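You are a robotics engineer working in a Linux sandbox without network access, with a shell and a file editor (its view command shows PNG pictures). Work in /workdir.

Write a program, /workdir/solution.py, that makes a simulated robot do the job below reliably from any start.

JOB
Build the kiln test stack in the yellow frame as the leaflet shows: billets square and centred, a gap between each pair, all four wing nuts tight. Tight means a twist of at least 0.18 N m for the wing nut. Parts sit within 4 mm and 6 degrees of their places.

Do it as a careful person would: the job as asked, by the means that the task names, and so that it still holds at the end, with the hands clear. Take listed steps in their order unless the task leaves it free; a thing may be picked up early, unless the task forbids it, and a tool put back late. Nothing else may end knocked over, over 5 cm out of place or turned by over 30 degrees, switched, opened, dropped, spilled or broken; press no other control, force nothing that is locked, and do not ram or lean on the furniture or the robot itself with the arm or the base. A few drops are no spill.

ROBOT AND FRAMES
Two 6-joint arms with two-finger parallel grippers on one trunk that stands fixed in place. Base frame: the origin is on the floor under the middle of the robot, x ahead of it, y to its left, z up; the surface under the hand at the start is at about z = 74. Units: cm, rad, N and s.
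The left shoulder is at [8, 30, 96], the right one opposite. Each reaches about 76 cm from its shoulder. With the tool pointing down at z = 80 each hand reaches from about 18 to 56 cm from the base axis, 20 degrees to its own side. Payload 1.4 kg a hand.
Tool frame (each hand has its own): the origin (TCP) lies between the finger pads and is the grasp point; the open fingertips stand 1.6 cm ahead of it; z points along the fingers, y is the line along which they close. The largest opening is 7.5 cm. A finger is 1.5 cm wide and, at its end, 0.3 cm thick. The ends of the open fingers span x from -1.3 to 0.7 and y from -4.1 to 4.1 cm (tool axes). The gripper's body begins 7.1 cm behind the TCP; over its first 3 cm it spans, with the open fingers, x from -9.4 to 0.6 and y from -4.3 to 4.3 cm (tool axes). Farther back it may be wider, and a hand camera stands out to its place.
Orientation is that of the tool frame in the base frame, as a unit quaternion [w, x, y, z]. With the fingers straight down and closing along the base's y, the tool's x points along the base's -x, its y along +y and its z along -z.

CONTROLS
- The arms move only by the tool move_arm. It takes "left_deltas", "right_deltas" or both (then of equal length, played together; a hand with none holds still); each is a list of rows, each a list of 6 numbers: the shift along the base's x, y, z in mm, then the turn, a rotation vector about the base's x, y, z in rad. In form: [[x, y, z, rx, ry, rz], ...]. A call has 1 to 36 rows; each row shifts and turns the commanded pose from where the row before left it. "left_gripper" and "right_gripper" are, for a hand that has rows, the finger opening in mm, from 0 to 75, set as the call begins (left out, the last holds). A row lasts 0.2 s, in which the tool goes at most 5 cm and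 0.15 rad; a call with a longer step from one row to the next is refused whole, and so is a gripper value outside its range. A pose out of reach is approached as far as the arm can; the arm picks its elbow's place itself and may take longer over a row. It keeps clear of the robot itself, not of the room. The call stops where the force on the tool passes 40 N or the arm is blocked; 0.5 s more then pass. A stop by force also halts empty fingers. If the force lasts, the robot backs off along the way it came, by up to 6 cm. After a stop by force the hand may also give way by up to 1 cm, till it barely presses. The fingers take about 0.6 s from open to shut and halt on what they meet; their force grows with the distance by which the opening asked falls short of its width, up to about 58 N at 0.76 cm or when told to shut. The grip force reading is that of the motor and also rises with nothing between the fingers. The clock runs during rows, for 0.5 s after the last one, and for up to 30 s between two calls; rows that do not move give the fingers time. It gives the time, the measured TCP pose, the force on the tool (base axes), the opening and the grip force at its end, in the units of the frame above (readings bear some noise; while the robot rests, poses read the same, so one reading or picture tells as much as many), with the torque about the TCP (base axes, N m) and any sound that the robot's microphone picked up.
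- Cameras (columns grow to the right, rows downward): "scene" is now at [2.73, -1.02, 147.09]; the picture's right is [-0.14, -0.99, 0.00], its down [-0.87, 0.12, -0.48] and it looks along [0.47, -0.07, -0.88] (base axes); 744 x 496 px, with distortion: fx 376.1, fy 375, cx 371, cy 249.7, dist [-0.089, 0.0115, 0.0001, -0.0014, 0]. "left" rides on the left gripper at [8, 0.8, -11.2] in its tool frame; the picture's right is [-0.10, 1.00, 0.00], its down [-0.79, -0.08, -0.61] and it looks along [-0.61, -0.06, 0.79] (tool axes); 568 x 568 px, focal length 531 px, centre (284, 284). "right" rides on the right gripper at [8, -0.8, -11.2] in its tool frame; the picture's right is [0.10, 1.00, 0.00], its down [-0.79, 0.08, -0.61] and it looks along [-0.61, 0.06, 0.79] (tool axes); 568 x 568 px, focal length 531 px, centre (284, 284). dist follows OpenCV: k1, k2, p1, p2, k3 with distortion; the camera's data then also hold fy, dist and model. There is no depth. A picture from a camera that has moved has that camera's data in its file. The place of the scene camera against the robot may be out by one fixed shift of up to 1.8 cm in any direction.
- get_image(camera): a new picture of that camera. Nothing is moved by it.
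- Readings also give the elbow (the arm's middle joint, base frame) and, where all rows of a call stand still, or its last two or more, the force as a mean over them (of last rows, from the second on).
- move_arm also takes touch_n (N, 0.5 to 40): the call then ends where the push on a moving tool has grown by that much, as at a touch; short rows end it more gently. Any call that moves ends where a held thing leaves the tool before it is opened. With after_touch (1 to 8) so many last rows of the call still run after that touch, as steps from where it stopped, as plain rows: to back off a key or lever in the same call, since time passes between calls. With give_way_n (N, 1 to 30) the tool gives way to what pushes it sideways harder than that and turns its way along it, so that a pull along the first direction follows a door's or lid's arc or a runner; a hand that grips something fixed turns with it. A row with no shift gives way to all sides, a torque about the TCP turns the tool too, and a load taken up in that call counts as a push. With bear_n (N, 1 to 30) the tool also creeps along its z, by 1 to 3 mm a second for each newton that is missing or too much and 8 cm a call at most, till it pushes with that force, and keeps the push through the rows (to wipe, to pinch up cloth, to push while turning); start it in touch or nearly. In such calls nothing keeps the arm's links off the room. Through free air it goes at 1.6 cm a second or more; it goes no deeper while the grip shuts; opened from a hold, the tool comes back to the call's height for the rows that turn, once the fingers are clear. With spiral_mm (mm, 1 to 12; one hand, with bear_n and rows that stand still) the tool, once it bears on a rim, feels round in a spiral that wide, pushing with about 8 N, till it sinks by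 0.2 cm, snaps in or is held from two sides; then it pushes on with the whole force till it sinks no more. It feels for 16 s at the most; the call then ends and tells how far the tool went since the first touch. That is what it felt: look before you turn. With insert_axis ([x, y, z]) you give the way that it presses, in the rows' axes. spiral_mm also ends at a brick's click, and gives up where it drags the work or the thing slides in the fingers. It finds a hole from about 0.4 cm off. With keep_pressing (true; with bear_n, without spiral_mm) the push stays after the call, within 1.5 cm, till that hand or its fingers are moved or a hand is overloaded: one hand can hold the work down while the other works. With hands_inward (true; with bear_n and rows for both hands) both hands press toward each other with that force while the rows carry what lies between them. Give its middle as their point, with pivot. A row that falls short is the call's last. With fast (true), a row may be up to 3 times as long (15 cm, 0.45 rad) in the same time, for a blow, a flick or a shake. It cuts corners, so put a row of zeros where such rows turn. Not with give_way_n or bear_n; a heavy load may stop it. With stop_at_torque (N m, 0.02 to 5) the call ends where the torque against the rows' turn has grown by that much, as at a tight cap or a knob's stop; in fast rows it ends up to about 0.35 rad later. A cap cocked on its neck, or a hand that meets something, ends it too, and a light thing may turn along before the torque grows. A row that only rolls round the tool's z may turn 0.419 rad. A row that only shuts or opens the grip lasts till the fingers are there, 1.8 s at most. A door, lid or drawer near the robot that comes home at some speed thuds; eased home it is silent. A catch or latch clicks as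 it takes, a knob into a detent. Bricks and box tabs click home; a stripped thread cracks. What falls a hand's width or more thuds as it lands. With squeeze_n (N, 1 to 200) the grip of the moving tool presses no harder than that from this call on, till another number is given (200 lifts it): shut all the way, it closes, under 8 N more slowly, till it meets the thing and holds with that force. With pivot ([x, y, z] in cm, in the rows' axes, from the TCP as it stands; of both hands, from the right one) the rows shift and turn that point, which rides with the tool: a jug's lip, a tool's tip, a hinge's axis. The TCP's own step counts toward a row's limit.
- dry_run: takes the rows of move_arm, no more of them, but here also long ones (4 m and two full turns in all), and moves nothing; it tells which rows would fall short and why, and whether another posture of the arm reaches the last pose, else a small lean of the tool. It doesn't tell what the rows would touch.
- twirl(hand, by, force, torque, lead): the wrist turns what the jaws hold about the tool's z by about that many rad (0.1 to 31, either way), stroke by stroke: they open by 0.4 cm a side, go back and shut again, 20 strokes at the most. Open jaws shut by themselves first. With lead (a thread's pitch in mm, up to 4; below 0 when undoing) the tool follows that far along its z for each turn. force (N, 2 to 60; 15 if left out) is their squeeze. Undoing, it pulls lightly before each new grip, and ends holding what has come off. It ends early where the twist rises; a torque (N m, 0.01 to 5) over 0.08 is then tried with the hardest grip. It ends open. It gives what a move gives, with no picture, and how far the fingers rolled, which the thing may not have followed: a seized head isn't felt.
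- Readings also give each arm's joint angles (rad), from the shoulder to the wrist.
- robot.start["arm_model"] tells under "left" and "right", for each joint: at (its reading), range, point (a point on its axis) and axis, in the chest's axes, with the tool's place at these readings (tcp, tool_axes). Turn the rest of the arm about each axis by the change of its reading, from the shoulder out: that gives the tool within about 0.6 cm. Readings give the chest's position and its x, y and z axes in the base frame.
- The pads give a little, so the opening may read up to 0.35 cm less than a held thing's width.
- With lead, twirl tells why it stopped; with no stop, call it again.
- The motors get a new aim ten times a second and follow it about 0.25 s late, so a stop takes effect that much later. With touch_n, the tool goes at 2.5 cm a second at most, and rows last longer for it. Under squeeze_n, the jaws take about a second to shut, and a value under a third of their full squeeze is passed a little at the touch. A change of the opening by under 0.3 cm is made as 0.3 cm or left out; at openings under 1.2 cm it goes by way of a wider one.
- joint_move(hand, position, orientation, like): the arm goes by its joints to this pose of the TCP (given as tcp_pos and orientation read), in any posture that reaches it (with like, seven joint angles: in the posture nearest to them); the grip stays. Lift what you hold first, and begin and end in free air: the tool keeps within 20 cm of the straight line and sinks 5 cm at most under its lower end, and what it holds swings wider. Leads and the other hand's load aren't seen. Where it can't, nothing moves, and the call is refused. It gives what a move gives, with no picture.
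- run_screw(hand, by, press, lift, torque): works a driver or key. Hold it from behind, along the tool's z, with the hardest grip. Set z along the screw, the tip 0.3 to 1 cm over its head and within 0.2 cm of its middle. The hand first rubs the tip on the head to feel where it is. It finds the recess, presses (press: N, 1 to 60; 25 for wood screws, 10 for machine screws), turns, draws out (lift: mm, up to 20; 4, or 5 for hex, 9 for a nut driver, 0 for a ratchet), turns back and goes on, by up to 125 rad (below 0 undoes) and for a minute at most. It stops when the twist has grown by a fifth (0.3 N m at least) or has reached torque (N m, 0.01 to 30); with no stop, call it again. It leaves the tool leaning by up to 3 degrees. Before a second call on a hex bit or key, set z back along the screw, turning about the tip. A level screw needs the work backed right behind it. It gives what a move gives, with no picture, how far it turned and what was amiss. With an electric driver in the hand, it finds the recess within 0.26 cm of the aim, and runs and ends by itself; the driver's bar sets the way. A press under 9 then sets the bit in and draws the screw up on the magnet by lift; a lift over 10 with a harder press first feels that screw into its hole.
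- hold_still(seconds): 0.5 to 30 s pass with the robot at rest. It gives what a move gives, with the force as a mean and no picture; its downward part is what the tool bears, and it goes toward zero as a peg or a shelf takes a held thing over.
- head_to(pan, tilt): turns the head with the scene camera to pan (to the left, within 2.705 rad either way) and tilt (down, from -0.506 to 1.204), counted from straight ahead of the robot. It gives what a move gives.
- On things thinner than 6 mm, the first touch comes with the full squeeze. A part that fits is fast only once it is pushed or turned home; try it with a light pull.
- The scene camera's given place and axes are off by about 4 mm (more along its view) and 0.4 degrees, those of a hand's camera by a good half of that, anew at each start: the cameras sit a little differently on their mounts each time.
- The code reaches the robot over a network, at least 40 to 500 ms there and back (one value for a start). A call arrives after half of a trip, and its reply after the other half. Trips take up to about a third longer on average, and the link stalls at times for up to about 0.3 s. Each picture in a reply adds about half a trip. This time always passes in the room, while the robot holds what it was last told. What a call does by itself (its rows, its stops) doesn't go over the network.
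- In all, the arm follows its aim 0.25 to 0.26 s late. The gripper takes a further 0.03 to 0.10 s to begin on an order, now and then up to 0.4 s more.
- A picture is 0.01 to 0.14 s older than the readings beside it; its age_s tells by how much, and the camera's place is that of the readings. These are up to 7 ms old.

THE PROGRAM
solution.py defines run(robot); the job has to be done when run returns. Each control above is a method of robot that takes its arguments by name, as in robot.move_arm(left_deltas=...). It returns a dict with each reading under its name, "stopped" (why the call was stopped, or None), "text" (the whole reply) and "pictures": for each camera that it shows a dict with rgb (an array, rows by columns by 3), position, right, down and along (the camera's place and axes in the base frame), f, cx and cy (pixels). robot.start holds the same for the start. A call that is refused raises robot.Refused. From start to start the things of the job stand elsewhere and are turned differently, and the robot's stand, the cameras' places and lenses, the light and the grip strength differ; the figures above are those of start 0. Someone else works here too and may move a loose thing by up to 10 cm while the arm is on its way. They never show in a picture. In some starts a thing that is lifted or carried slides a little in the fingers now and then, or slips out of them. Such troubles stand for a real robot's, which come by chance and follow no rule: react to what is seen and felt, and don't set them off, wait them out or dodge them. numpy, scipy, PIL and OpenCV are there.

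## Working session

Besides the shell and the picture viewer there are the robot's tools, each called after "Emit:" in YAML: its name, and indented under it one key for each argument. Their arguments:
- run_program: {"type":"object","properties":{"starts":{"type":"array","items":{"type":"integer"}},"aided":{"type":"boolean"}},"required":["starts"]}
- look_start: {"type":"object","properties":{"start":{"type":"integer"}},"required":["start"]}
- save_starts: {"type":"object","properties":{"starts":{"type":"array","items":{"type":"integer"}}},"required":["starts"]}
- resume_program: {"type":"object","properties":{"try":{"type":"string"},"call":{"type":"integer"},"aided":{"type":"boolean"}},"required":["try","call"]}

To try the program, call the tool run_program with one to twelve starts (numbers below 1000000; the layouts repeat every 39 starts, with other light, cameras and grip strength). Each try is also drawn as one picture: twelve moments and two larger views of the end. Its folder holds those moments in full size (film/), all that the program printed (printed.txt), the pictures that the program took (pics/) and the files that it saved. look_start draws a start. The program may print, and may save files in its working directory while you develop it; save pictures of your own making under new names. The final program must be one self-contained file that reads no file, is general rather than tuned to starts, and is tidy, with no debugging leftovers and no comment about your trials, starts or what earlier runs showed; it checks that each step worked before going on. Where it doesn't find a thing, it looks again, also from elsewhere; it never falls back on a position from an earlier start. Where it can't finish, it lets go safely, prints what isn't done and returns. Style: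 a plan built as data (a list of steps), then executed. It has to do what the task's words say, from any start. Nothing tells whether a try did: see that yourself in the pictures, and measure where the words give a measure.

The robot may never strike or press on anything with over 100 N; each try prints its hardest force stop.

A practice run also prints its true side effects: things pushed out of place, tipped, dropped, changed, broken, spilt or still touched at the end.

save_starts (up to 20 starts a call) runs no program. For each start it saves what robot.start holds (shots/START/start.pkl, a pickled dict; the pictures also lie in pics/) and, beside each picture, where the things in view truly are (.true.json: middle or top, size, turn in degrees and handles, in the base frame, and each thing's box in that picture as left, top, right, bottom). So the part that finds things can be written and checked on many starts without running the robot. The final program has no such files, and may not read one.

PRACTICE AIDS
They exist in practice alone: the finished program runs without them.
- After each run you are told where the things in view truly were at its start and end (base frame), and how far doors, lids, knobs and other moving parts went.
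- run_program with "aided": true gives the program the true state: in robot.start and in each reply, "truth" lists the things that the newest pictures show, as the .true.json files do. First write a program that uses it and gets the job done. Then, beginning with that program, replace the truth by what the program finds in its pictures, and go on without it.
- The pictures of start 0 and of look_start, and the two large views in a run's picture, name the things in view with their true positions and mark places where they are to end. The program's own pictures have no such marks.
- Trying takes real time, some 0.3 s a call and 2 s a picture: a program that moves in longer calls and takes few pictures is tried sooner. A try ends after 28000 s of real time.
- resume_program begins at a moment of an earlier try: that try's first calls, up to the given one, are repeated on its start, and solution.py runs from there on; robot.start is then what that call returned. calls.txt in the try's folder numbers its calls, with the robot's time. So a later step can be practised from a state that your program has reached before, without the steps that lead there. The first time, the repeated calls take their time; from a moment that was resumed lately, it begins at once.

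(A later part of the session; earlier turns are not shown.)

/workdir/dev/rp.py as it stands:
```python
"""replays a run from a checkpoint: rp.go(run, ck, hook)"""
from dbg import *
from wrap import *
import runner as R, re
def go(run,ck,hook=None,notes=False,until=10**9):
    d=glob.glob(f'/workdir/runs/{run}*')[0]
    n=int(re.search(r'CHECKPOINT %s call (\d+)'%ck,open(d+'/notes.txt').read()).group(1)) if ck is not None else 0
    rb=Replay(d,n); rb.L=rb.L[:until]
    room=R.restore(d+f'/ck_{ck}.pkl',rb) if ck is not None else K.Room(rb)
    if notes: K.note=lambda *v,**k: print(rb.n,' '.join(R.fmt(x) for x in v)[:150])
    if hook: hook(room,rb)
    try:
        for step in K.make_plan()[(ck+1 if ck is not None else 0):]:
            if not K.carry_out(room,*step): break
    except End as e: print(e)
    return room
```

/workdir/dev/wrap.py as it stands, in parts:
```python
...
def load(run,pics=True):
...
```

Emit:
run_program:
  starts: [249,259,303,262,263,265,266,267,268,269,270,271]

```text
start 249: the program ran to its end; ended at 2920 s after 1254 calls; force stops 0; side effects: none; picture: runs/048_start249/film.png
truly, at the start (base frame, cm): red-ended billet middle [40.5, 2.7, 75.5], turned 4.0 degrees; red-ended billet middle [40.1, -42.4, 75.5], turned -1.0 degrees; drilled sticker middle [58.2, 14.0, 74.8], turned -7.0 degrees; drilled sticker middle [58.0, -41.0, 74.8], turned -1.0 degrees; green-ended billet middle [42.7, -34.0, 75.2], turned -4.0 degrees; green-ended billet middle [41.5, 20.3, 75.2], turned 10.0 degrees; drilled sticker middle [67.0, 13.4, 74.8], turned 5.0 degrees; drilled sticker middle [65.5, -36.7, 74.8], turned -167.0 degrees; blue-ended billet middle [43.7, 11.3, 74.9], turned 2.0 degrees; blue-ended billet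 middle [40.6, -50.1, 74.9], turned 1.0 degrees; clamp bar middle [64.6, -11.2, 74.9], turned 166.0 degrees; clamp bar middle [77.9, 16.3, 74.9], turned 163.0 degrees; wing nut middle [41.3, 31.1, 74.8], turned 169.0 degrees; wing nut middle [54.4, 28.7, 75.1], turned -33.0 degrees; wing nut middle [40.8, -58.9, 74.8], turned -171.0 degrees; wing nut middle [53.8, -51.3, 74.8], turned 92.0 degrees
truly, at the end (base frame, cm): red-ended billet middle [44.1, -15.2, 78.1], turned 90.0 degrees; red-ended billet middle [51.7, -14.9, 78.1], turned 90.0 degrees; drilled sticker middle [48.0, -8.0, 84.4], turned -90.0 degrees; drilled sticker middle [47.9, -8.0, 80.4], turned 90.0 degrees; green-ended billet middle [51.7, -15.1, 82.4], turned 90.0 degrees; green-ended billet middle [44.4, -15.1, 82.4], turned 89.0 degrees; drilled sticker middle [48.0, -22.1, 84.3], turned 90.0 degrees; drilled sticker middle [48.0, -21.9, 80.4], turned 90.0 degrees; blue-ended billet middle [44.4, -15.0, 86.0], turned -90.0 degrees; blue-ended billet middle [51.8, -15.0, 86.1], turned 90.0 degrees; clamp bar middle [48.1, -22.1, 87.8], turned -90.0 degrees; clamp bar middle [48.1, -7.9, 87.9], turned 90.0 degrees; wing nut middle [39.8, -8.0, 89.8], turned -30.0 degrees; wing nut middle [56.2, -8.0, 89.9], turned -45.0 degrees; wing nut middle [39.8, -22.0, 89.8], turned -58.0 degrees; wing nut middle [56.2, -22.0, 89.9], turned 98.0 degrees
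set on a wing nut: the nut isn't where it was
done
cpu 136 s, mem 288 MB

start 259: the program ran to its end; ended at 2152 s after 1048 calls; force stops 0; side effects: none; picture: runs/048_start259/film.png
truly, at the start (base frame, cm): red-ended billet middle [31.3, -2.0, 75.5], turned -6.0 degrees; red-ended billet middle [35.9, -45.7, 75.5], turned -4.0 degrees; drilled sticker middle [46.7, 3.8, 74.8], turned -1.0 degrees; drilled sticker middle [48.3, -32.7, 74.8], turned -89.0 degrees; green-ended billet middle [33.5, -38.0, 75.2], turned 1.0 degrees; green-ended billet middle [31.7, 14.4, 75.2], turned 1.0 degrees; drilled sticker middle [57.9, 17.4, 74.8], turned 171.0 degrees; drilled sticker middle [49.9, -52.4, 74.8], turned -5.0 degrees; blue-ended billet middle [33.0, 6.2, 74.9], turned 2.0 degrees; blue-ended billet middle [32.5, -55.3, 74.9], turned -1.0 degrees; clamp bar middle [52.8, -16.4, 74.9], turned -1.0 degrees; clamp bar middle [60.1, -5.9, 74.9], turned -4.0 degrees; wing nut middle [32.7, 25.3, 75.1], turned -29.0 degrees; wing nut middle [46.7, 20.0, 75.1], turned -11.0 degrees; wing nut middle [28.2, -64.0, 74.8], turned 49.0 degrees; wing nut middle [44.4, -67.1, 74.8], turned 119.0 degrees
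truly, at the end (base frame, cm): red-ended billet middle [34.3, -20.0, 78.1], turned 90.0 degrees; red-ended billet middle [41.8, -20.0, 78.1], turned 89.0 degrees; drilled sticker middle [38.1, -13.1, 84.4], turned 90.0 degrees; drilled sticker middle [38.0, -26.9, 80.4], turned -90.0 degrees; green-ended billet middle [41.6, -20.0, 82.4], turned 90.0 degrees; green-ended billet middle [34.3, -19.8, 82.4], turned 90.0 degrees; drilled sticker middle [38.0, -27.1, 84.4], turned -90.0 degrees; drilled sticker middle [38.0, -13.0, 80.4], turned 90.0 degrees; blue-ended billet middle [34.3, -20.0, 86.0], turned 90.0 degrees; blue-ended billet middle [41.6, -19.9, 86.1], turned 90.0 degrees; clamp bar middle [38.0, -13.1, 87.8], turned -90.0 degrees; clamp bar middle [38.1, -27.1, 87.9], turned 90.0 degrees; wing nut middle [29.8, -13.0, 89.8], turned 0.0 degrees; wing nut middle [46.2, -13.0, 89.9], turned -68.0 degrees; wing nut middle [29.8, -27.0, 89.8], turned -22.0 degrees; wing nut middle [46.2, -27.0, 89.9], turned 13.0 degrees
lay a blue billet: the blue slipped out of the fingers
set on a wing nut: the fingers missed the nut
done
cpu 103 s, mem 304 MB

start 303: the program ran to its end; ended at 1728 s after 802 calls; force stops 0; side effects: none; picture: runs/048_start303/film.png
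truly, at the start (base frame, cm): red-ended billet middle [27.4, 13.5, 75.5], turned 1.0 degrees; red-ended billet middle [26.9, -31.8, 75.5], turned 5.0 degrees; drilled sticker middle [42.4, 36.3, 74.8], turned 3.0 degrees; drilled sticker middle [41.1, -29.8, 74.8], turned 0.0 degrees; green-ended billet middle [25.2, -22.5, 75.2], turned 0.0 degrees; green-ended billet middle [25.2, 28.7, 75.2], turned -1.0 degrees; drilled sticker middle [59.4, 28.8, 74.8], turned -99.0 degrees; drilled sticker middle [58.5, -36.1, 74.8], turned 31.0 degrees; blue-ended billet middle [28.5, 21.5, 74.9], turned -2.0 degrees; blue-ended billet middle [27.5, -39.8, 74.9], turned 0.0 degrees; clamp bar middle [47.4, -11.8, 74.9], turned 0.0 degrees; clamp bar middle [52.1, -13.9, 74.9], turned 177.0 degrees; wing nut middle [23.0, 37.9, 75.1], turned -30.0 degrees; wing nut middle [35.6, 36.7, 75.1], turned -30.0 degrees; wing nut middle [29.4, -52.4, 75.1], turned -26.0 degrees; wing nut middle [47.3, -34.3, 74.8], turned -82.0 degrees
truly, at the end (base frame, cm): red-ended billet middle [36.6, -4.9, 78.1], turned -90.0 degrees; red-ended billet middle [29.3, -5.2, 78.1], turned 90.0 degrees; drilled sticker middle [33.1, 2.1, 84.4], turned -90.0 degrees; drilled sticker middle [32.9, -12.0, 80.4], turned -90.0 degrees; green-ended billet middle [36.7, -5.0, 82.4], turned 90.0 degrees; green-ended billet middle [29.2, -4.9, 82.4], turned -90.0 degrees; drilled sticker middle [33.1, -12.1, 84.4], turned -90.0 degrees; drilled sticker middle [33.1, 2.0, 80.4], turned 90.0 degrees; blue-ended billet middle [36.7, -4.9, 86.1], turned -90.0 degrees; blue-ended billet middle [29.2, -5.0, 86.0], turned 90.0 degrees; clamp bar middle [33.1, -12.0, 87.9], turned -90.0 degrees; clamp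 bar middle [33.0, 2.0, 87.9], turned 90.0 degrees; wing nut middle [24.8, 2.0, 89.8], turned 25.0 degrees; wing nut middle [41.2, 2.0, 89.9], turned -15.0 degrees; wing nut middle [24.8, -12.0, 89.8], turned -96.0 degrees; wing nut middle [41.2, -12.0, 89.9], turned 164.0 degrees
lay a red billet: the red isn't where it was
done
cpu 81 s, mem 325 MB

start 262: the program ran to its end; ended at 2424 s after 959 calls; force stops 0; side effects: none; picture: runs/048_start262/film.png
truly, at the start (base frame, cm): red-ended billet middle [29.5, 12.1, 75.5], turned -1.0 degrees; red-ended billet middle [26.3, -32.5, 75.5], turned -1.0 degrees; drilled sticker middle [51.7, 29.3, 74.8], turned -178.0 degrees; drilled sticker middle [43.7, -32.8, 74.8], turned 0.0 degrees; green-ended billet middle [27.8, -24.8, 75.2], turned 1.0 degrees; green-ended billet middle [35.4, 30.5, 75.2], turned 0.0 degrees; drilled sticker middle [46.9, 46.4, 74.8], turned 178.0 degrees; drilled sticker middle [52.2, -25.5, 74.8], turned 25.0 degrees; blue-ended billet middle [31.0, 19.9, 74.9], turned 1.0 degrees; blue-ended billet middle [28.5, -40.5, 74.9], turned 3.0 degrees; clamp bar middle [46.4, -3.5, 74.9], turned 1.0 degrees; clamp bar middle [54.5, -4.0, 74.9], turned 12.0 degrees; wing nut middle [35.3, 41.6, 75.1], turned -3.0 degrees; wing nut middle [21.5, 40.8, 75.1], turned -11.0 degrees; wing nut middle [26.2, -46.7, 75.1], turned -15.0 degrees; wing nut middle [41.4, -51.6, 75.1], turned -12.0 degrees
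truly, at the end (base frame, cm): red-ended billet middle [29.1, -5.2, 78.1], turned 90.0 degrees; drilled sticker middle [33.0, 1.9, 84.4], turned 90.0 degrees; drilled sticker middle [33.0, 2.0, 80.4], turned -90.0 degrees; green-ended billet middle [29.3, -4.9, 82.4], turned 90.0 degrees; green-ended billet middle [36.6, -5.0, 82.4], turned -90.0 degrees; drilled sticker middle [33.1, -12.0, 84.4], turned 90.0 degrees; drilled sticker middle [33.0, -12.1, 80.4], turned 90.0 degrees; blue-ended billet middle [36.8, -4.9, 86.1], turned -90.0 degrees; blue-ended billet middle [29.3, -5.1, 86.0], turned 90.0 degrees; clamp bar middle [33.0, -12.1, 87.8], turned -90.0 degrees; clamp bar middle [33.0, 1.9, 87.9], turned 90.0 degrees; wing nut middle [41.2, 2.0, 89.9], turned -72.0 degrees; wing nut middle [24.8, -12.0, 89.8], turned -36.0 degrees; wing nut middle [24.8, 2.0, 89.8], turned -1.0 degrees; wing nut middle [41.2, -12.0, 89.9], turned 124.0 degrees; steel tray middle [30.0, 86.0, 75.2], turned -90.0 degrees
set on a wing nut: no loose wing nut is in sight
set on a wing nut: no loose wing nut is in sight
set on a wing nut: no loose wing nut is in sight
set on a wing nut: no loose wing nut is in sight
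set on a wing nut: no loose wing nut is in sight
set on a wing nut: no loose wing nut is in sight
set on a wing nut: no loose wing nut is in sight
done
cpu 220 s, mem 290 MB

start 263: the program ran to its end; ended at 1956 s after 914 calls; force stops 0; side effects: none; picture: runs/048_start263/film.png
truly, at the start (base frame, cm): red-ended billet middle [34.0, 7.0, 75.5], turned 1.0 degrees; red-ended billet middle [31.9, -36.7, 75.5], turned -1.0 degrees; drilled sticker middle [48.0, 13.3, 74.8], turned -3.0 degrees; drilled sticker middle [46.5, -41.3, 74.8], turned 11.0 degrees; green-ended billet middle [34.0, -26.8, 75.2], turned 2.0 degrees; green-ended billet middle [34.6, 24.4, 75.2], turned 5.0 degrees; drilled sticker middle [57.6, 22.1, 74.8], turned 159.0 degrees; drilled sticker middle [60.5, -43.8, 74.8], turned 23.0 degrees; blue-ended billet middle [33.7, 15.8, 74.9], turned 4.0 degrees; blue-ended billet middle [30.1, -44.1, 74.9], turned 1.0 degrees; clamp bar middle [53.0, -2.9, 74.9], turned -3.0 degrees; clamp bar middle [57.9, -16.6, 74.9], turned 177.0 degrees; wing nut middle [28.4, 36.7, 75.1], turned -29.0 degrees; wing nut middle [38.6, 34.3, 74.8], turned 104.0 degrees; wing nut middle [32.8, -57.0, 74.8], turned 90.0 degrees; wing nut middle [39.4, -58.6, 74.8], turned -167.0 degrees
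truly, at the end (base frame, cm): red-ended billet middle [41.6, -9.8, 78.1], turned -90.0 degrees; red-ended billet middle [34.0, -10.0, 78.1], turned 90.0 degrees; drilled sticker middle [37.9, -3.1, 84.4], turned 90.0 degrees; drilled sticker middle [38.1, -3.1, 80.4], turned 90.0 degrees; green-ended billet middle [41.7, -10.0, 82.4], turned 90.0 degrees; green-ended billet middle [34.2, -10.1, 82.4], turned -90.0 degrees; drilled sticker middle [37.9, -17.1, 84.4], turned 90.0 degrees; drilled sticker middle [38.0, -17.1, 80.4], turned 90.0 degrees; blue-ended billet middle [41.6, -9.9, 86.1], turned -90.0 degrees; blue-ended billet middle [34.3, -9.8, 86.0], turned 90.0 degrees; clamp bar middle [38.1, -3.1, 87.9], turned 90.0 degrees; clamp bar middle [38.0, -17.0, 87.9], turned 90.0 degrees; wing nut middle [29.8, -3.0, 89.8], turned -22.0 degrees; wing nut middle [46.2, -3.0, 89.9], turned 178.0 degrees; wing nut middle [46.2, -17.0, 89.9], turned -70.0 degrees; wing nut middle [29.8, -17.0, 89.8], turned -59.0 degrees
done
cpu 78 s, mem 284 MB

start 265: the program ran to its end; ended at 2449 s after 1026 calls; force stops 0; side effects: none; picture: runs/048_start265/film.png
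truly, at the start (base frame, cm): red-ended billet middle [51.2, 2.1, 75.5], turned 5.0 degrees; red-ended billet middle [35.9, -40.4, 75.5], turned -1.0 degrees; drilled sticker middle [61.6, 26.8, 74.8], turned 129.0 degrees; drilled sticker middle [51.2, -46.4, 74.8], turned 8.0 degrees; green-ended billet middle [36.4, -31.3, 75.2], turned -2.0 degrees; green-ended billet middle [41.2, 21.6, 75.2], turned -4.0 degrees; drilled sticker middle [64.7, 13.4, 74.8], turned 80.0 degrees; drilled sticker middle [57.9, -47.6, 74.8], turned -1.0 degrees; blue-ended billet middle [42.7, 12.6, 74.9], turned 6.0 degrees; blue-ended billet middle [36.9, -50.7, 74.9], turned 3.0 degrees; clamp bar middle [57.1, -18.5, 74.9], turned -10.0 degrees; clamp bar middle [66.8, -9.4, 74.9], turned 0.0 degrees; wing nut middle [36.1, 32.0, 74.8], turned -23.0 degrees; wing nut middle [48.5, 32.6, 75.1], turned 11.0 degrees; wing nut middle [37.8, -62.5, 75.1], turned -39.0 degrees
truly, at the end (base frame, cm): red-ended billet middle [39.3, -14.8, 78.1], turned -90.0 degrees; red-ended billet middle [46.9, -14.9, 78.1], turned 90.0 degrees; drilled sticker middle [43.1, -8.1, 84.4], turned 90.0 degrees; drilled sticker middle [43.0, -8.0, 80.4], turned 90.0 degrees; green-ended billet middle [46.8, -15.1, 82.4], turned 90.0 degrees; green-ended billet middle [39.3, -15.1, 82.4], turned -90.0 degrees; drilled sticker middle [43.1, -22.1, 84.3], turned 90.0 degrees; drilled sticker middle [43.1, -22.1, 80.4], turned 90.0 degrees; blue-ended billet middle [39.4, -15.1, 86.0], turned -90.0 degrees; blue-ended billet middle [46.9, -15.0, 86.1], turned 90.0 degrees; clamp bar middle [43.1, -8.1, 87.9], turned -90.0 degrees; clamp bar middle [43.0, -22.1, 87.8], turned -90.0 degrees; wing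 nut middle [34.8, -8.0, 89.8], turned 166.0 degrees; wing nut middle [51.2, -8.0, 89.9], turned -62.0 degrees; wing nut middle [51.2, -22.0, 89.9], turned 98.0 degrees; wing nut middle [34.8, -22.0, 89.8], turned -54.0 degrees
set on a wing nut: the nut slipped out of the fingers
tighten a wing nut: the fingers don't sit square on the wing nut
done
cpu 95 s, mem 314 MB

start 266: the program ran to its end; ended at 2209 s after 1121 calls; force stops 0; side effects: none; picture: runs/048_start266/film.png
truly, at the start (base frame, cm): red-ended billet middle [41.0, 2.7, 75.5], turned 3.0 degrees; red-ended billet middle [37.7, -41.3, 75.5], turned -3.0 degrees; drilled sticker middle [64.2, 12.3, 74.8], turned 175.0 degrees; drilled sticker middle [53.4, -42.1, 74.8], turned -5.0 degrees; green-ended billet middle [38.1, -33.4, 75.2], turned 1.0 degrees; green-ended billet middle [38.1, 20.1, 75.2], turned 2.0 degrees; drilled sticker middle [57.4, 16.3, 74.8], turned -8.0 degrees; drilled sticker middle [62.8, -45.6, 74.8], turned -159.0 degrees; blue-ended billet middle [36.8, 11.5, 74.9], turned -8.0 degrees; blue-ended billet middle [38.5, -50.4, 74.9], turned 7.0 degrees; clamp bar middle [57.1, -13.1, 74.9], turned -3.0 degrees; clamp bar middle [64.7, -22.6, 74.9], turned 2.0 degrees; wing nut middle [35.8, 30.3, 74.8], turned -63.0 degrees; wing nut middle [47.1, 29.2, 75.1], turned -20.0 degrees; wing nut middle [33.3, -59.9, 75.1], turned 2.0 degrees
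truly, at the end (base frame, cm): red-ended billet middle [39.2, -14.8, 78.1], turned -90.0 degrees; red-ended billet middle [46.7, -15.0, 78.1], turned 90.0 degrees; drilled sticker middle [43.1, -22.1, 84.3], turned -90.0 degrees; drilled sticker middle [42.9, -8.0, 80.4], turned 90.0 degrees; green-ended billet middle [46.7, -15.1, 82.4], turned 90.0 degrees; green-ended billet middle [39.4, -15.0, 82.4], turned -90.0 degrees; drilled sticker middle [43.1, -8.1, 84.4], turned 90.0 degrees; drilled sticker middle [43.1, -22.0, 80.4], turned -90.0 degrees; blue-ended billet middle [39.4, -14.9, 86.0], turned -90.0 degrees; blue-ended billet middle [46.9, -15.0, 86.1], turned 90.0 degrees; clamp bar middle [43.1, -8.0, 87.8], turned -91.0 degrees; clamp bar middle [43.0, -22.1, 87.8], turned -90.0 degrees; wing nut middle [34.8, -8.0, 89.8], turned -79.0 degrees; wing nut middle [51.2, -8.0, 89.9], turned -64.0 degrees; wing nut middle [34.8, -22.0, 89.8], turned -54.0 degrees; wing nut middle [51.2, -22.0, 89.9], turned 98.0 degrees
tighten a wing nut: the fingers don't sit square on the wing nut
done
cpu 98 s, mem 311 MB

start 267: the program ran to its end; ended at 2282 s after 1022 calls; force stops 0; side effects: none; picture: runs/048_start267/film.png
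truly, at the start (base frame, cm): red-ended billet middle [38.7, 7.0, 75.5], turned 1.0 degrees; red-ended billet middle [36.2, -37.0, 75.5], turned 5.0 degrees; drilled sticker middle [52.0, 16.1, 74.8], turned 4.0 degrees; drilled sticker middle [62.5, -38.6, 74.8], turned 15.0 degrees; green-ended billet middle [45.8, -28.4, 75.2], turned 3.0 degrees; green-ended billet middle [35.0, 24.5, 75.2], turned -4.0 degrees; drilled sticker middle [60.9, 18.3, 74.8], turned 0.0 degrees; drilled sticker middle [52.7, -45.4, 74.8], turned 4.0 degrees; blue-ended billet middle [36.0, 15.5, 74.9], turned 8.0 degrees; blue-ended billet middle [38.5, -45.0, 74.9], turned 2.0 degrees; clamp bar middle [57.6, -5.5, 74.9], turned 7.0 degrees; clamp bar middle [66.1, -11.8, 74.9], turned -3.0 degrees; wing nut middle [29.5, 35.7, 75.1], turned -33.0 degrees; wing nut middle [39.6, 33.8, 75.1], turned 8.0 degrees; wing nut middle [31.4, -51.4, 75.1], turned -29.0 degrees; wing nut middle [38.4, -55.6, 74.8], turned -101.0 degrees
truly, at the end (base frame, cm): red-ended billet middle [39.4, -10.1, 78.1], turned -90.0 degrees; red-ended billet middle [46.8, -10.0, 78.1], turned 90.0 degrees; drilled sticker middle [42.9, -17.0, 80.4], turned 90.0 degrees; drilled sticker middle [43.1, -17.1, 84.4], turned 90.0 degrees; green-ended billet middle [46.8, -10.0, 82.4], turned 90.0 degrees; green-ended billet middle [39.5, -10.0, 82.4], turned -90.0 degrees; drilled sticker middle [43.1, -3.1, 84.4], turned 90.0 degrees; drilled sticker middle [43.0, -3.0, 80.4], turned 90.0 degrees; blue-ended billet middle [39.4, -9.9, 86.0], turned -90.0 degrees; blue-ended billet middle [46.8, -10.1, 86.1], turned 90.0 degrees; clamp bar middle [43.1, -3.1, 87.8], turned 90.0 degrees; clamp bar middle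 [42.9, -17.1, 87.9], turned -90.0 degrees; wing nut middle [34.8, -3.0, 89.8], turned -39.0 degrees; wing nut middle [51.2, -3.0, 89.9], turned 54.0 degrees; wing nut middle [51.2, -17.0, 89.9], turned -161.0 degrees; wing nut middle [34.8, -17.0, 89.8], turned 158.0 degrees
thread on a sticker: the fingers met something
set on a wing nut: the nut doesn't show in the fingers
done
cpu 97 s, mem 303 MB

start 268: the program ran to its end; ended at 1866 s after 865 calls; force stops 0; side effects: none; picture: runs/048_start268/film.png
truly, at the start (base frame, cm): red-ended billet middle [30.5, 8.7, 75.5], turned -1.0 degrees; red-ended billet middle [34.1, -36.1, 75.5], turned -4.0 degrees; drilled sticker middle [49.0, 16.1, 74.8], turned -3.0 degrees; drilled sticker middle [48.5, -39.9, 74.8], turned -7.0 degrees; green-ended billet middle [30.9, -27.1, 75.2], turned 3.0 degrees; green-ended billet middle [35.0, 24.7, 75.2], turned 2.0 degrees; drilled sticker middle [54.8, 18.9, 74.8], turned 2.0 degrees; drilled sticker middle [57.9, -26.3, 74.8], turned -178.0 degrees; blue-ended billet middle [30.1, 15.7, 74.9], turned -1.0 degrees; blue-ended billet middle [32.3, -45.5, 74.9], turned -7.0 degrees; clamp bar middle [51.8, -10.4, 74.9], turned -4.0 degrees; clamp bar middle [60.0, -3.0, 74.9], turned 170.0 degrees; wing nut middle [35.2, 39.5, 74.8], turned -25.0 degrees; wing nut middle [31.8, 30.7, 75.1], turned -14.0 degrees; wing nut middle [32.0, -56.4, 75.1], turned 16.0 degrees; wing nut middle [54.3, -48.1, 74.8], turned 70.0 degrees
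truly, at the end (base frame, cm): red-ended billet middle [34.4, -9.9, 78.1], turned 90.0 degrees; red-ended billet middle [41.6, -10.0, 78.1], turned 90.0 degrees; drilled sticker middle [38.0, -3.1, 84.4], turned 90.0 degrees; drilled sticker middle [38.0, -16.9, 80.4], turned -90.0 degrees; green-ended billet middle [41.8, -9.9, 82.4], turned 90.0 degrees; green-ended billet middle [34.2, -10.0, 82.4], turned -90.0 degrees; drilled sticker middle [37.9, -3.0, 80.4], turned 91.0 degrees; drilled sticker middle [37.9, -17.1, 84.4], turned -90.0 degrees; blue-ended billet middle [34.4, -9.8, 86.0], turned -90.0 degrees; blue-ended billet middle [41.7, -9.8, 86.1], turned 90.0 degrees; clamp bar middle [38.0, -3.1, 87.8], turned -90.0 degrees; clamp bar middle [38.0, -17.1, 87.9], turned 90.0 degrees; wing nut middle [29.8, -3.0, 89.8], turned -171.0 degrees; wing nut middle [46.2, -3.0, 89.9], turned -129.0 degrees; wing nut middle [29.8, -17.0, 89.8], turned -1.0 degrees; wing nut middle [46.2, -17.0, 89.9], turned -164.0 degrees
done
cpu 75 s, mem 273 MB

start 269: the program ran to its end; ended at 2093 s after 1063 calls; force stops 0; side effects: none; picture: runs/048_start269/film.png
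truly, at the start (base frame, cm): red-ended billet middle [34.2, 22.8, 75.5], turned -4.0 degrees; red-ended billet middle [30.9, -22.5, 75.5], turned 2.0 degrees; drilled sticker middle [48.2, 29.7, 74.8], turned 6.0 degrees; drilled sticker middle [47.2, -26.7, 74.8], turned 2.0 degrees; green-ended billet middle [31.5, -13.8, 75.2], turned 0.0 degrees; green-ended billet middle [31.4, 38.9, 75.2], turned -2.0 degrees; drilled sticker middle [60.0, 31.1, 74.8], turned -4.0 degrees; drilled sticker middle [66.1, -21.5, 74.8], turned -109.0 degrees; blue-ended billet middle [31.3, 30.7, 74.9], turned 0.0 degrees; blue-ended billet middle [32.9, -30.4, 74.9], turned 1.0 degrees; clamp bar middle [52.2, 7.2, 74.9], turned -4.0 degrees; clamp bar middle [59.8, -0.2, 74.9], turned -175.0 degrees; wing nut middle [22.2, 46.8, 75.1], turned -20.0 degrees; wing nut middle [35.1, 49.4, 75.1], turned 17.0 degrees; wing nut middle [29.2, -42.2, 74.8], turned -77.0 degrees; wing nut middle [36.7, -38.5, 74.8], turned 60.0 degrees
truly, at the end (base frame, cm): red-ended billet middle [34.2, 5.1, 78.1], turned 91.0 degrees; drilled sticker middle [37.9, 12.0, 80.4], turned -91.0 degrees; drilled sticker middle [37.9, -2.1, 80.4], turned -90.0 degrees; green-ended billet middle [41.7, 4.8, 82.4], turned 90.0 degrees; green-ended billet middle [34.2, 4.8, 82.3], turned -90.0 degrees; drilled sticker middle [37.9, -2.0, 84.3], turned -90.0 degrees; drilled sticker middle [37.9, 11.9, 84.3], turned -90.0 degrees; blue-ended billet middle [41.8, 5.1, 86.0], turned -90.0 degrees; blue-ended billet middle [34.2, 5.1, 86.0], turned 90.0 degrees; clamp bar middle [38.1, 11.9, 87.8], turned -90.0 degrees; clamp bar middle [37.9, -2.1, 87.8], turned 90.0 degrees; wing nut middle [29.8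, 12.0, 89.8], turned -64.0 degrees; wing nut middle [46.2, 12.0, 89.8], turned 173.0 degrees; wing nut middle [29.8, -2.0, 89.8], turned -80.0 degrees; wing nut middle [46.2, -2.0, 89.9], turned 152.0 degrees
done
cpu 87 s, mem 290 MB

start 270: the program ran to its end; ended at 2358 s after 1006 calls; force stops 0; side effects: none; picture: runs/048_start270/film.png
truly, at the start (base frame, cm): red-ended billet middle [30.6, 8.1, 75.5], turned 5.0 degrees; red-ended billet middle [35.0, -36.0, 75.5], turned -6.0 degrees; drilled sticker middle [38.2, 41.7, 74.8], turned -70.0 degrees; drilled sticker middle [48.0, -37.0, 74.8], turned -1.0 degrees; green-ended billet middle [34.3, -26.4, 75.2], turned -4.0 degrees; green-ended billet middle [33.8, 26.9, 75.2], turned 0.0 degrees; drilled sticker middle [52.5, 16.7, 74.8], turned -13.0 degrees; drilled sticker middle [59.2, -44.1, 74.8], turned -157.0 degrees; blue-ended billet middle [34.4, 18.9, 74.9], turned -2.0 degrees; blue-ended billet middle [31.6, -45.5, 74.9], turned 2.0 degrees; clamp bar middle [51.9, -13.7, 74.9], turned 2.0 degrees; clamp bar middle [59.5, -1.5, 74.9], turned 175.0 degrees; wing nut middle [33.3, 33.3, 75.1], turned -3.0 degrees; wing nut middle [47.5, 31.9, 75.1], turned -11.0 degrees; wing nut middle [25.1, -55.8, 75.1], turned -28.0 degrees; wing nut middle [41.8, -56.1, 74.8], turned 119.0 degrees
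truly, at the end (base frame, cm): red-ended billet middle [34.2, -10.0, 78.1], turned 90.0 degrees; red-ended billet middle [41.5, -10.1, 78.1], turned 90.0 degrees; drilled sticker middle [38.0, -17.0, 84.4], turned -90.0 degrees; drilled sticker middle [38.0, -17.0, 80.4], turned -90.0 degrees; green-ended billet middle [41.6, -9.9, 82.4], turned 90.0 degrees; green-ended billet middle [34.3, -9.9, 82.4], turned -90.0 degrees; drilled sticker middle [38.0, -3.1, 80.4], turned -90.0 degrees; drilled sticker middle [37.9, -3.1, 84.4], turned -90.0 degrees; blue-ended billet middle [34.3, -9.9, 86.0], turned -90.0 degrees; blue-ended billet middle [41.9, -10.0, 86.1], turned 90.0 degrees; clamp bar middle [37.9, -3.1, 87.8], turned 90.0 degrees; clamp bar middle [38.0, -17.1, 87.9], turned 90.0 degrees; wing nut middle [29.8, -3.0, 89.8], turned -38.0 degrees; wing nut middle [46.2, -3.0, 89.9], turned -130.0 degrees; wing nut middle [29.8, -17.0, 89.8], turned 4.0 degrees; wing nut middle [46.2, -17.0, 89.9], turned -154.0 degrees
lay a red billet: the red slipped out of the fingers
lay a red billet: the red slipped out of the fingers
lay a blue billet: the blue slipped out of the fingers
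set on a wing nut: the nut slipped out of the fingers
done
cpu 105 s, mem 285 MB

start 271: the program ran to its end; ended at 2506 s after 1256 calls; force stops 0; side effects: none; picture: runs/048_start271/film.png
truly, at the start (base frame, cm): red-ended billet middle [44.6, 12.6, 75.5], turned -5.0 degrees; red-ended billet middle [44.1, -30.8, 75.5], turned 1.0 degrees; drilled sticker middle [59.5, 24.5, 74.8], turned -2.0 degrees; drilled sticker middle [57.4, -38.1, 74.8], turned 0.0 degrees; green-ended billet middle [43.5, -23.0, 75.2], turned 1.0 degrees; green-ended billet middle [40.9, 30.4, 75.2], turned 9.0 degrees; drilled sticker middle [71.3, 30.2, 74.8], turned -41.0 degrees; drilled sticker middle [66.6, -23.6, 74.8], turned 27.0 degrees; blue-ended billet middle [44.3, 21.2, 74.9], turned 0.0 degrees; blue-ended billet middle [43.8, -41.8, 74.9], turned -5.0 degrees; clamp bar middle [63.2, -1.6, 74.9], turned 5.0 degrees; clamp bar middle [70.4, -0.4, 74.9], turned -176.0 degrees; wing nut middle [48.3, 44.7, 74.8], turned -150.0 degrees; wing nut middle [39.4, 40.9, 75.1], turned -1.0 degrees; wing nut middle [35.6, -49.7, 74.8], turned -142.0 degrees; wing nut middle [49.4, -53.6, 74.8], turned 59.0 degrees
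truly, at the end (base frame, cm): red-ended billet middle [44.3, -5.0, 78.1], turned -90.0 degrees; drilled sticker middle [48.0, 1.9, 84.4], turned 90.0 degrees; drilled sticker middle [47.9, 2.0, 80.4], turned 90.0 degrees; green-ended billet middle [52.0, -5.0, 82.4], turned 90.0 degrees; green-ended billet middle [44.3, -5.0, 82.4], turned -90.0 degrees; drilled sticker middle [48.1, -12.1, 84.3], turned -90.0 degrees; drilled sticker middle [48.0, -12.1, 80.4], turned 90.0 degrees; blue-ended billet middle [44.4, -5.1, 86.0], turned -90.0 degrees; blue-ended billet middle [51.8, -5.2, 86.1], turned 90.0 degrees; clamp bar middle [48.0, 1.9, 87.9], turned 90.0 degrees; clamp bar middle [48.1, -12.0, 87.8], turned -90.0 degrees; wing nut middle [39.8, 2.0, 89.8], turned -97.0 degrees; wing nut middle [56.2, 2.0, 89.9], turned -97.0 degrees; wing nut middle [39.8, -12.0, 89.8], turned -38.0 degrees; wing nut middle [56.2, -12.0, 89.9], turned 111.0 degrees
thread on a sticker: the sticker slipped out of the fingers
tighten a wing nut: the fingers don't sit square on the wing nut
tighten a wing nut: the fingers don't sit square on the wing nut
done
cpu 118 s, mem 292 MB
```

```bash
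cd /workdir; grep -n -E "TROUBLE|STEP|survey|searched| nut " runs/048_start262/notes.txt | awk -F: '$1>0' | cut -d: -f2- | sed -n '1,200p' | grep -v -E "STEP ([1-9]|1[0-5]) " | cut -c1-330 | tail -70
```

```text
589 nut 0.38 none [33.82 -6.27 87.00] <136>
589 nut 0.38 none [33.82 -6.27 87.00] <137>
592 nut 0.38 none [25.62 -6.29 74.60] <138>
594 nut 0.38 none [42.02 -6.26 74.60] <139>
598 nut 0.38 none [18.89 46.89 75.00] <140>
598 nut 0.38 none [18.89 46.89 75.00] <141>
600 nut 0.38 none [18.89 46.89 75.00] <142>
600 nut 0.38 none [18.89 46.89 75.00] <143>
602 nut 0.38 none [18.89 46.89 75.00] <144>
602 nut 0.38 none [18.89 46.89 75.00] <145>
602 TROUBLE set on a wing nut no loose wing nut is in sight
607 survey ((nut [19.80 6.50] 0)) <146>
609 nut 0.38 none [33.82 -6.27 87.00] <147>
609 nut 0.38 none [33.82 -6.27 87.00] <148>
611 nut 0.38 none [25.62 -6.29 74.60] <149>
615 nut 0.38 none [42.02 -6.26 74.60] <150>
617 nut 0.38 none [19.83 6.49 75.00] <151>
617 nut 0.38 none [19.83 6.49 75.00] <152>
619 nut 0.38 none [19.83 6.49 75.00] <153>
619 nut 0.38 none [19.83 6.49 75.00] <154>
621 nut 0.38 none [19.83 6.49 75.00] <155>
621 nut 0.38 none [19.83 6.49 75.00] <156>
621 TROUBLE set on a wing nut no loose wing nut is in sight
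627 survey ((nut [19.50 1.70] 0)) <157>
629 nut 0.38 none [33.82 -6.27 87.00] <158>
629 nut 0.40 (0.67 102) [29.26 -0.41 89.98] 1.53 90.91 -29.27 <159>
632 nut 0.38 none [29.28 -1.41 89.97] <160>
635 nut 0.38 none [25.62 -6.29 74.60] <161>
639 nut 0.38 none [42.02 -6.26 74.60] <162>
644 nut 0.38 none [19.50 1.66 75.00] <163>
644 nut 0.38 none [19.50 1.66 75.00] <164>
644 TROUBLE set on a wing nut no loose wing nut is in sight
650 survey ((nut [19.00 -50.00] 0)) <165>
652 nut 0.38 none [33.82 -6.27 87.00] <166>
652 nut 0.38 none [33.82 -6.27 87.00] <167>
654 nut 0.38 none [25.62 -6.29 74.60] <168>
659 nut 0.45 (0.94 50) [40.65 -2.56 75.46] -72.23 90.17 17.17 <169>
664 nut 0.38 none [39.70 -2.86 75.46] <170>
668 nut 0.38 none [18.96 -50.03 75.00] <171>
668 nut 0.38 none [18.96 -50.03 75.00] <172>
670 nut 0.38 none [18.96 -50.03 75.00] <173>
670 nut 0.38 none [18.96 -50.03 75.00] <174>
672 nut 0.38 none [18.96 -50.03 75.00] <175>
672 nut 0.38 none [18.96 -50.03 75.00] <176>
672 TROUBLE set on a wing nut no loose wing nut is in sight
677 survey ((nut [23.80 39.60] 0)) <177>
679 nut 0.38 none [33.82 -6.27 87.00] <178>
679 nut 0.38 none [33.82 -6.27 87.00] <179>
681 nut 0.38 none [25.62 -6.29 74.60] <180>
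685 nut 0.38 none [42.02 -6.26 74.60] <181>
688 nut 0.62 (0.94 195) [22.15 39.67 74.00] 169.18 -0.00 -0.00 <182>
688 nut 0.38 none [23.75 39.62 75.00] <183>
688 nut move left 5.20 [22.15 39.68 74.00] True -0.45 [28.13 45.75 74.00] 0.00
690 found nut True [22.11 39.57 74.00] 169.26 <184>
695 held nut (0.87 119) [0.02 -0.01 -0.04 | -0.1 -0.1 -0.3] <185>
697 held nut (0.86 118) [-0.00 -0.00 -0.01 | 0.1 0.1 -0.0] <186>
701 nut 0.54 (0.90 234) [28.02 45.53 74.00] 174.12 0.00 -0.00 <187>
701 nut move left 2.25 [28.02 45.53 74.00] True 0.30 [25.63 -13.29 90.30] 0.00
703 found nut True [28.06 45.58 74.00] 173.69 <188>
708 held nut (0.92 121) [0.10 -0.03 -0.11 | -0.1 0.4 -0.6] <189>
711 held nut (0.88 114) [0.04 -0.00 -0.03 | 0.1 -0.4 1.0] <190>
718 held nut (0.88 114) [0.02 -0.00 -0.02 | 0.1 -0.4 0.2] <191>
725 held nut (0.86 111) [0.02 -0.00 -0.01 | 0.1 -0.3 0.8] <192>
731 held nut (0.87 112) [-0.00 0.01 0.00 | 0.2 -0.3 -0.3] <193>
733 STEP 23 run down a wing nut
769 STEP 24 tighten a wing nut
823 STEP 25 tighten a wing nut
872 STEP 26 tighten a wing nut
924 STEP 27 tighten a wing nut
956 STEP 28 clear the hands
```

```bash
cd /workdir; grep -E "TROUBLE|STEP (16|18|20|22)|survey|searched| nut move" runs/048_start262/notes.txt | cut -c1-330 | awk '$1>300 || NR==1' | head -50; cat src/d_finding.py | sed -n '/^class TablePlan/,$p'
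```

```text
3 survey ((green [36.10 29.30] 1) (bar [55.40 -5.20] 102) (blue [29.50 -42.00] 3) (sticker [44.70 -34.10] 90) (sticker [52.40 28.10] 92) (bar [47.20 -4.70] 92) (sticker [47.60 45.20] 89) (sticker [53.20 -26.80] 116) (red [30.30 10.90] -1) (green [29.50 -26.10] 1) (red [27.20 -33.90] -1) (blue [31.80 18.70] 1) (nut [27.20 -47.90]
345 STEP 16 set on a wing nut
347 nut move left 0.72 [35.92 40.52 74.00] True 0.30 [42.00 0.74 90.30] 0.00
408 STEP 18 set on a wing nut
411 nut move right 0.18 [27.16 -48.09 74.00] True 0.15 [25.60 0.71 90.30] 0.00
464 STEP 20 set on a wing nut
468 nut move right 0.18 [42.41 -52.91 74.00] True 0.15 [42.03 -13.26 90.30] 0.00
530 STEP 22 set on a wing nut
530 TROUBLE set on a wing nut no loose wing nut is in sight
535 survey ((nut [19.40 14.50] 0)) <113>
555 TROUBLE set on a wing nut no loose wing nut is in sight
561 survey ((nut [19.40 -17.90] 0)) <124>
581 TROUBLE set on a wing nut no loose wing nut is in sight
587 survey ((nut [18.90 46.90] 0)) <135>
602 TROUBLE set on a wing nut no loose wing nut is in sight
607 survey ((nut [19.80 6.50] 0)) <146>
621 TROUBLE set on a wing nut no loose wing nut is in sight
627 survey ((nut [19.50 1.70] 0)) <157>
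644 TROUBLE set on a wing nut no loose wing nut is in sight
650 survey ((nut [19.00 -50.00] 0)) <165>
672 TROUBLE set on a wing nut no loose wing nut is in sight
677 survey ((nut [23.80 39.60] 0)) <177>
688 nut move left 5.20 [22.15 39.68 74.00] True -0.45 [28.13 45.75 74.00] 0.00
701 nut move left 2.25 [28.02 45.53 74.00] True 0.30 [25.63 -13.29 90.30] 0.00
class TablePlan:
    """The table top as the scene camera shows it, on a grid."""

    CELL = 0.25

    def __init__(self, view, known, table=None):
        self.view = view
        gx, gy = np.meshgrid(np.arange(12, 95, self.CELL), np.arange(-95, 95, self.CELL), indexing="ij")
        self.ground = np.dstack([gx, gy, np.full_like(gx, TABLE)])
        covered = widened(view.covered_by(known), 2) | widened(view.hidden, 3)
        pixels = view.project(self.ground)
        self.colours = interpolate(view.smooth, pixels)
        self.seen = view.shows(self.ground, 0) & (look_up(covered, pixels) == 0)
        self.low, self.high = self.extent(pixels, table)

    def extent(self, pixels, table):
        """The corners of the green top. With those from an earlier view, a mat on a nearby table is left out."""
        green = self.seen & (interpolate(materials(self.view)["table"].astype(np.float32), pixels) > 0.5)
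        green = cv2.morphologyEx(green.astype(np.uint8), cv2.MORPH_OPEN, np.ones((9, 9), np.uint8))
        _, labels, stats, _ = cv2.connectedComponentsWithStats(green)
        pieces = 1 + np.flatnonzero(stats[1:, cv2.CC_STAT_AREA] * self.CELL ** 2 > 60)
        points = self.ground[np.isin(labels, pieces)][:, :2]
        if table:
            points = np.vstack([points[np.abs(points[:, 1] - (table.low[1] + table.high[1]) / 2) < 72], table.low, table.high])
        return points.min(0), points.max(0)

    def on_table(self, points, margin=0.0):
        return ((points[..., :2] > self.low + margin) & (points[..., :2] < self.high - margin)).all(-1)

    def mean(self, values, where, size):
        window = (int(size / self.CELL) | 1,) * 2
        share = cv2.blur(where.astype(np.float32), window)
        return cv2.blur((values * where).astype(np.float32), window) / np.maximum(share, 1e-3)

    def spots(self):
        """Small spots that stand out from the table around them: (score, place), the best first."""
        seen = self.seen & self.on_table(self.ground, 1.0)
        tone = np.log(self.colours + 6)
        change = np.zeros_like(tone)
        plain = seen
        for _ in range(2):
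            change = tone - np.dstack([self.mean(tone[..., i], plain, 7) for i in range(3)])
            plain = seen & (np.abs(change).max(2) < 0.2)
        bright = np.maximum(change[..., 0], 2 * (change[..., 0] - change[..., 1]))
        odd = np.clip(bright / 0.4 - 0.4, 0, 1) + 0.3 * np.clip(-change[..., 1] / 0.3 - 0.5, 0, 1)
        odd *= seen & (self.mean(plain, seen, 7) > 0.3)
        inner, outer = (self.mean(odd, np.ones_like(seen), size) * size ** 2 for size in (4, 9))
        score = inner - 0.6 * (outer - inner)
        found = []
        while len(found) < 8 and score.max() > 0.4:
            at = np.unravel_index(score.argmax(), score.shape)
            near = np.linalg.norm(self.ground - self.ground[at], axis=2)
            middle = np.average(self.ground[near < 3], 0, odd[near < 3])
            found.append((float(score[at]), self.view.on_level(self.view.project(middle), TABLE + 1.0)[0]))
            score[near < 3.5] = 0
        return found


def find_leaflet(view, frame):
    """The leaflet, which leans back from its foot behind the frame."""
    x, y, _ = frame.T[:3, 3]
    score, x, y, yaw = candidates(view, "leaflet", TABLE, (x + 26, y, 18), 1, np.linspace(-0.15, 0.15, 13), cell=0.5)[0]
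    supports = {}
    for aside in np.arange(-12, 12.1, 2):
        T = flat(x, y, TABLE, yaw) @ pose(aside * Y, turn(Y * 0.42))
        sheet = Thing("leaflet", T, Shape(boxes=[((0, -21, 0), (0.1, 21, 30.5))]))
        fit = Fit([view], [sheet], {sheet: spread((0.5, 1.2, 0), (0, 0.02, 0.03))}, [frame], spacing=3)
        supports[sheet] = fit.best(2, 0.85).support()[0]
    T = max(supports, key=supports.get).T
    note("leaflet", score, max(supports.values()), T[:3, 3] - (x, y, TABLE), np.degrees(yaw), np.degrees(yaw_of(T)))
    return Thing("leaflet", T, Shape(boxes=[((-0.3, -21.5, 0), (2, 21.5, 31.5))])) if score > 0.2 else None
```

```bash
cd /workdir/dev; head -c 900 ../runs/048_start262/notes.txt | tail -c 330; echo; grep -E "^3 survey" ../runs/048_start262/notes.txt | cut -c300-; cat > /tmp/a.py <<'E'
from rp import *
s,L=load('048_start262')
ims=[]
for n,name,a,r,t in L:
    if name=='get_image' and a['camera']=='scene' and (n<5 or 530<n<=535):
        p=r['pictures']['scene']; im=cv2.imread(p['file']); print(n,p['file'])
        ims.append(im)
cv2.imwrite('m.png',np.vstack([np.hstack(ims[:2]),np.hstack((ims+ims)[2:4])]))
E
PYTHONPATH=.:$PYTHONPATH python /tmp/a.py
```

```text
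date red 0.56 0.36 56 [-0.85 -0.52 -0.00 28.18 0.52 -0.85 0.00 -29.55 -0.00 0.00 1.00 75.50 0.00 0.00 0.00 1.00]
3 candidate green 1.06 0.98 142 [1.00 -0.01 0.00 36.14 0.01 1.00 0.00 29.31 -0.00 -0.00 1.00 75.20 0.00 0.00 0.00 1.00]
3 candidate green 0.83 0.88 136 [1.00 -0.02 0.00 29.49 0.02 1.00 0.00 -26.12 -0.00 -0.00 1.00 75.
0 18.70] 1) (nut [27.20 -47.90] 0) (nut [42.50 -52.50] 0) (nut [19.90 -20.50] 0) (nut [36.00 40.00] 0)) <1>
3 /workdir/runs/048_start262/pics/005_scene.png
535 /workdir/runs/048_start262/pics/589_scene.png
```

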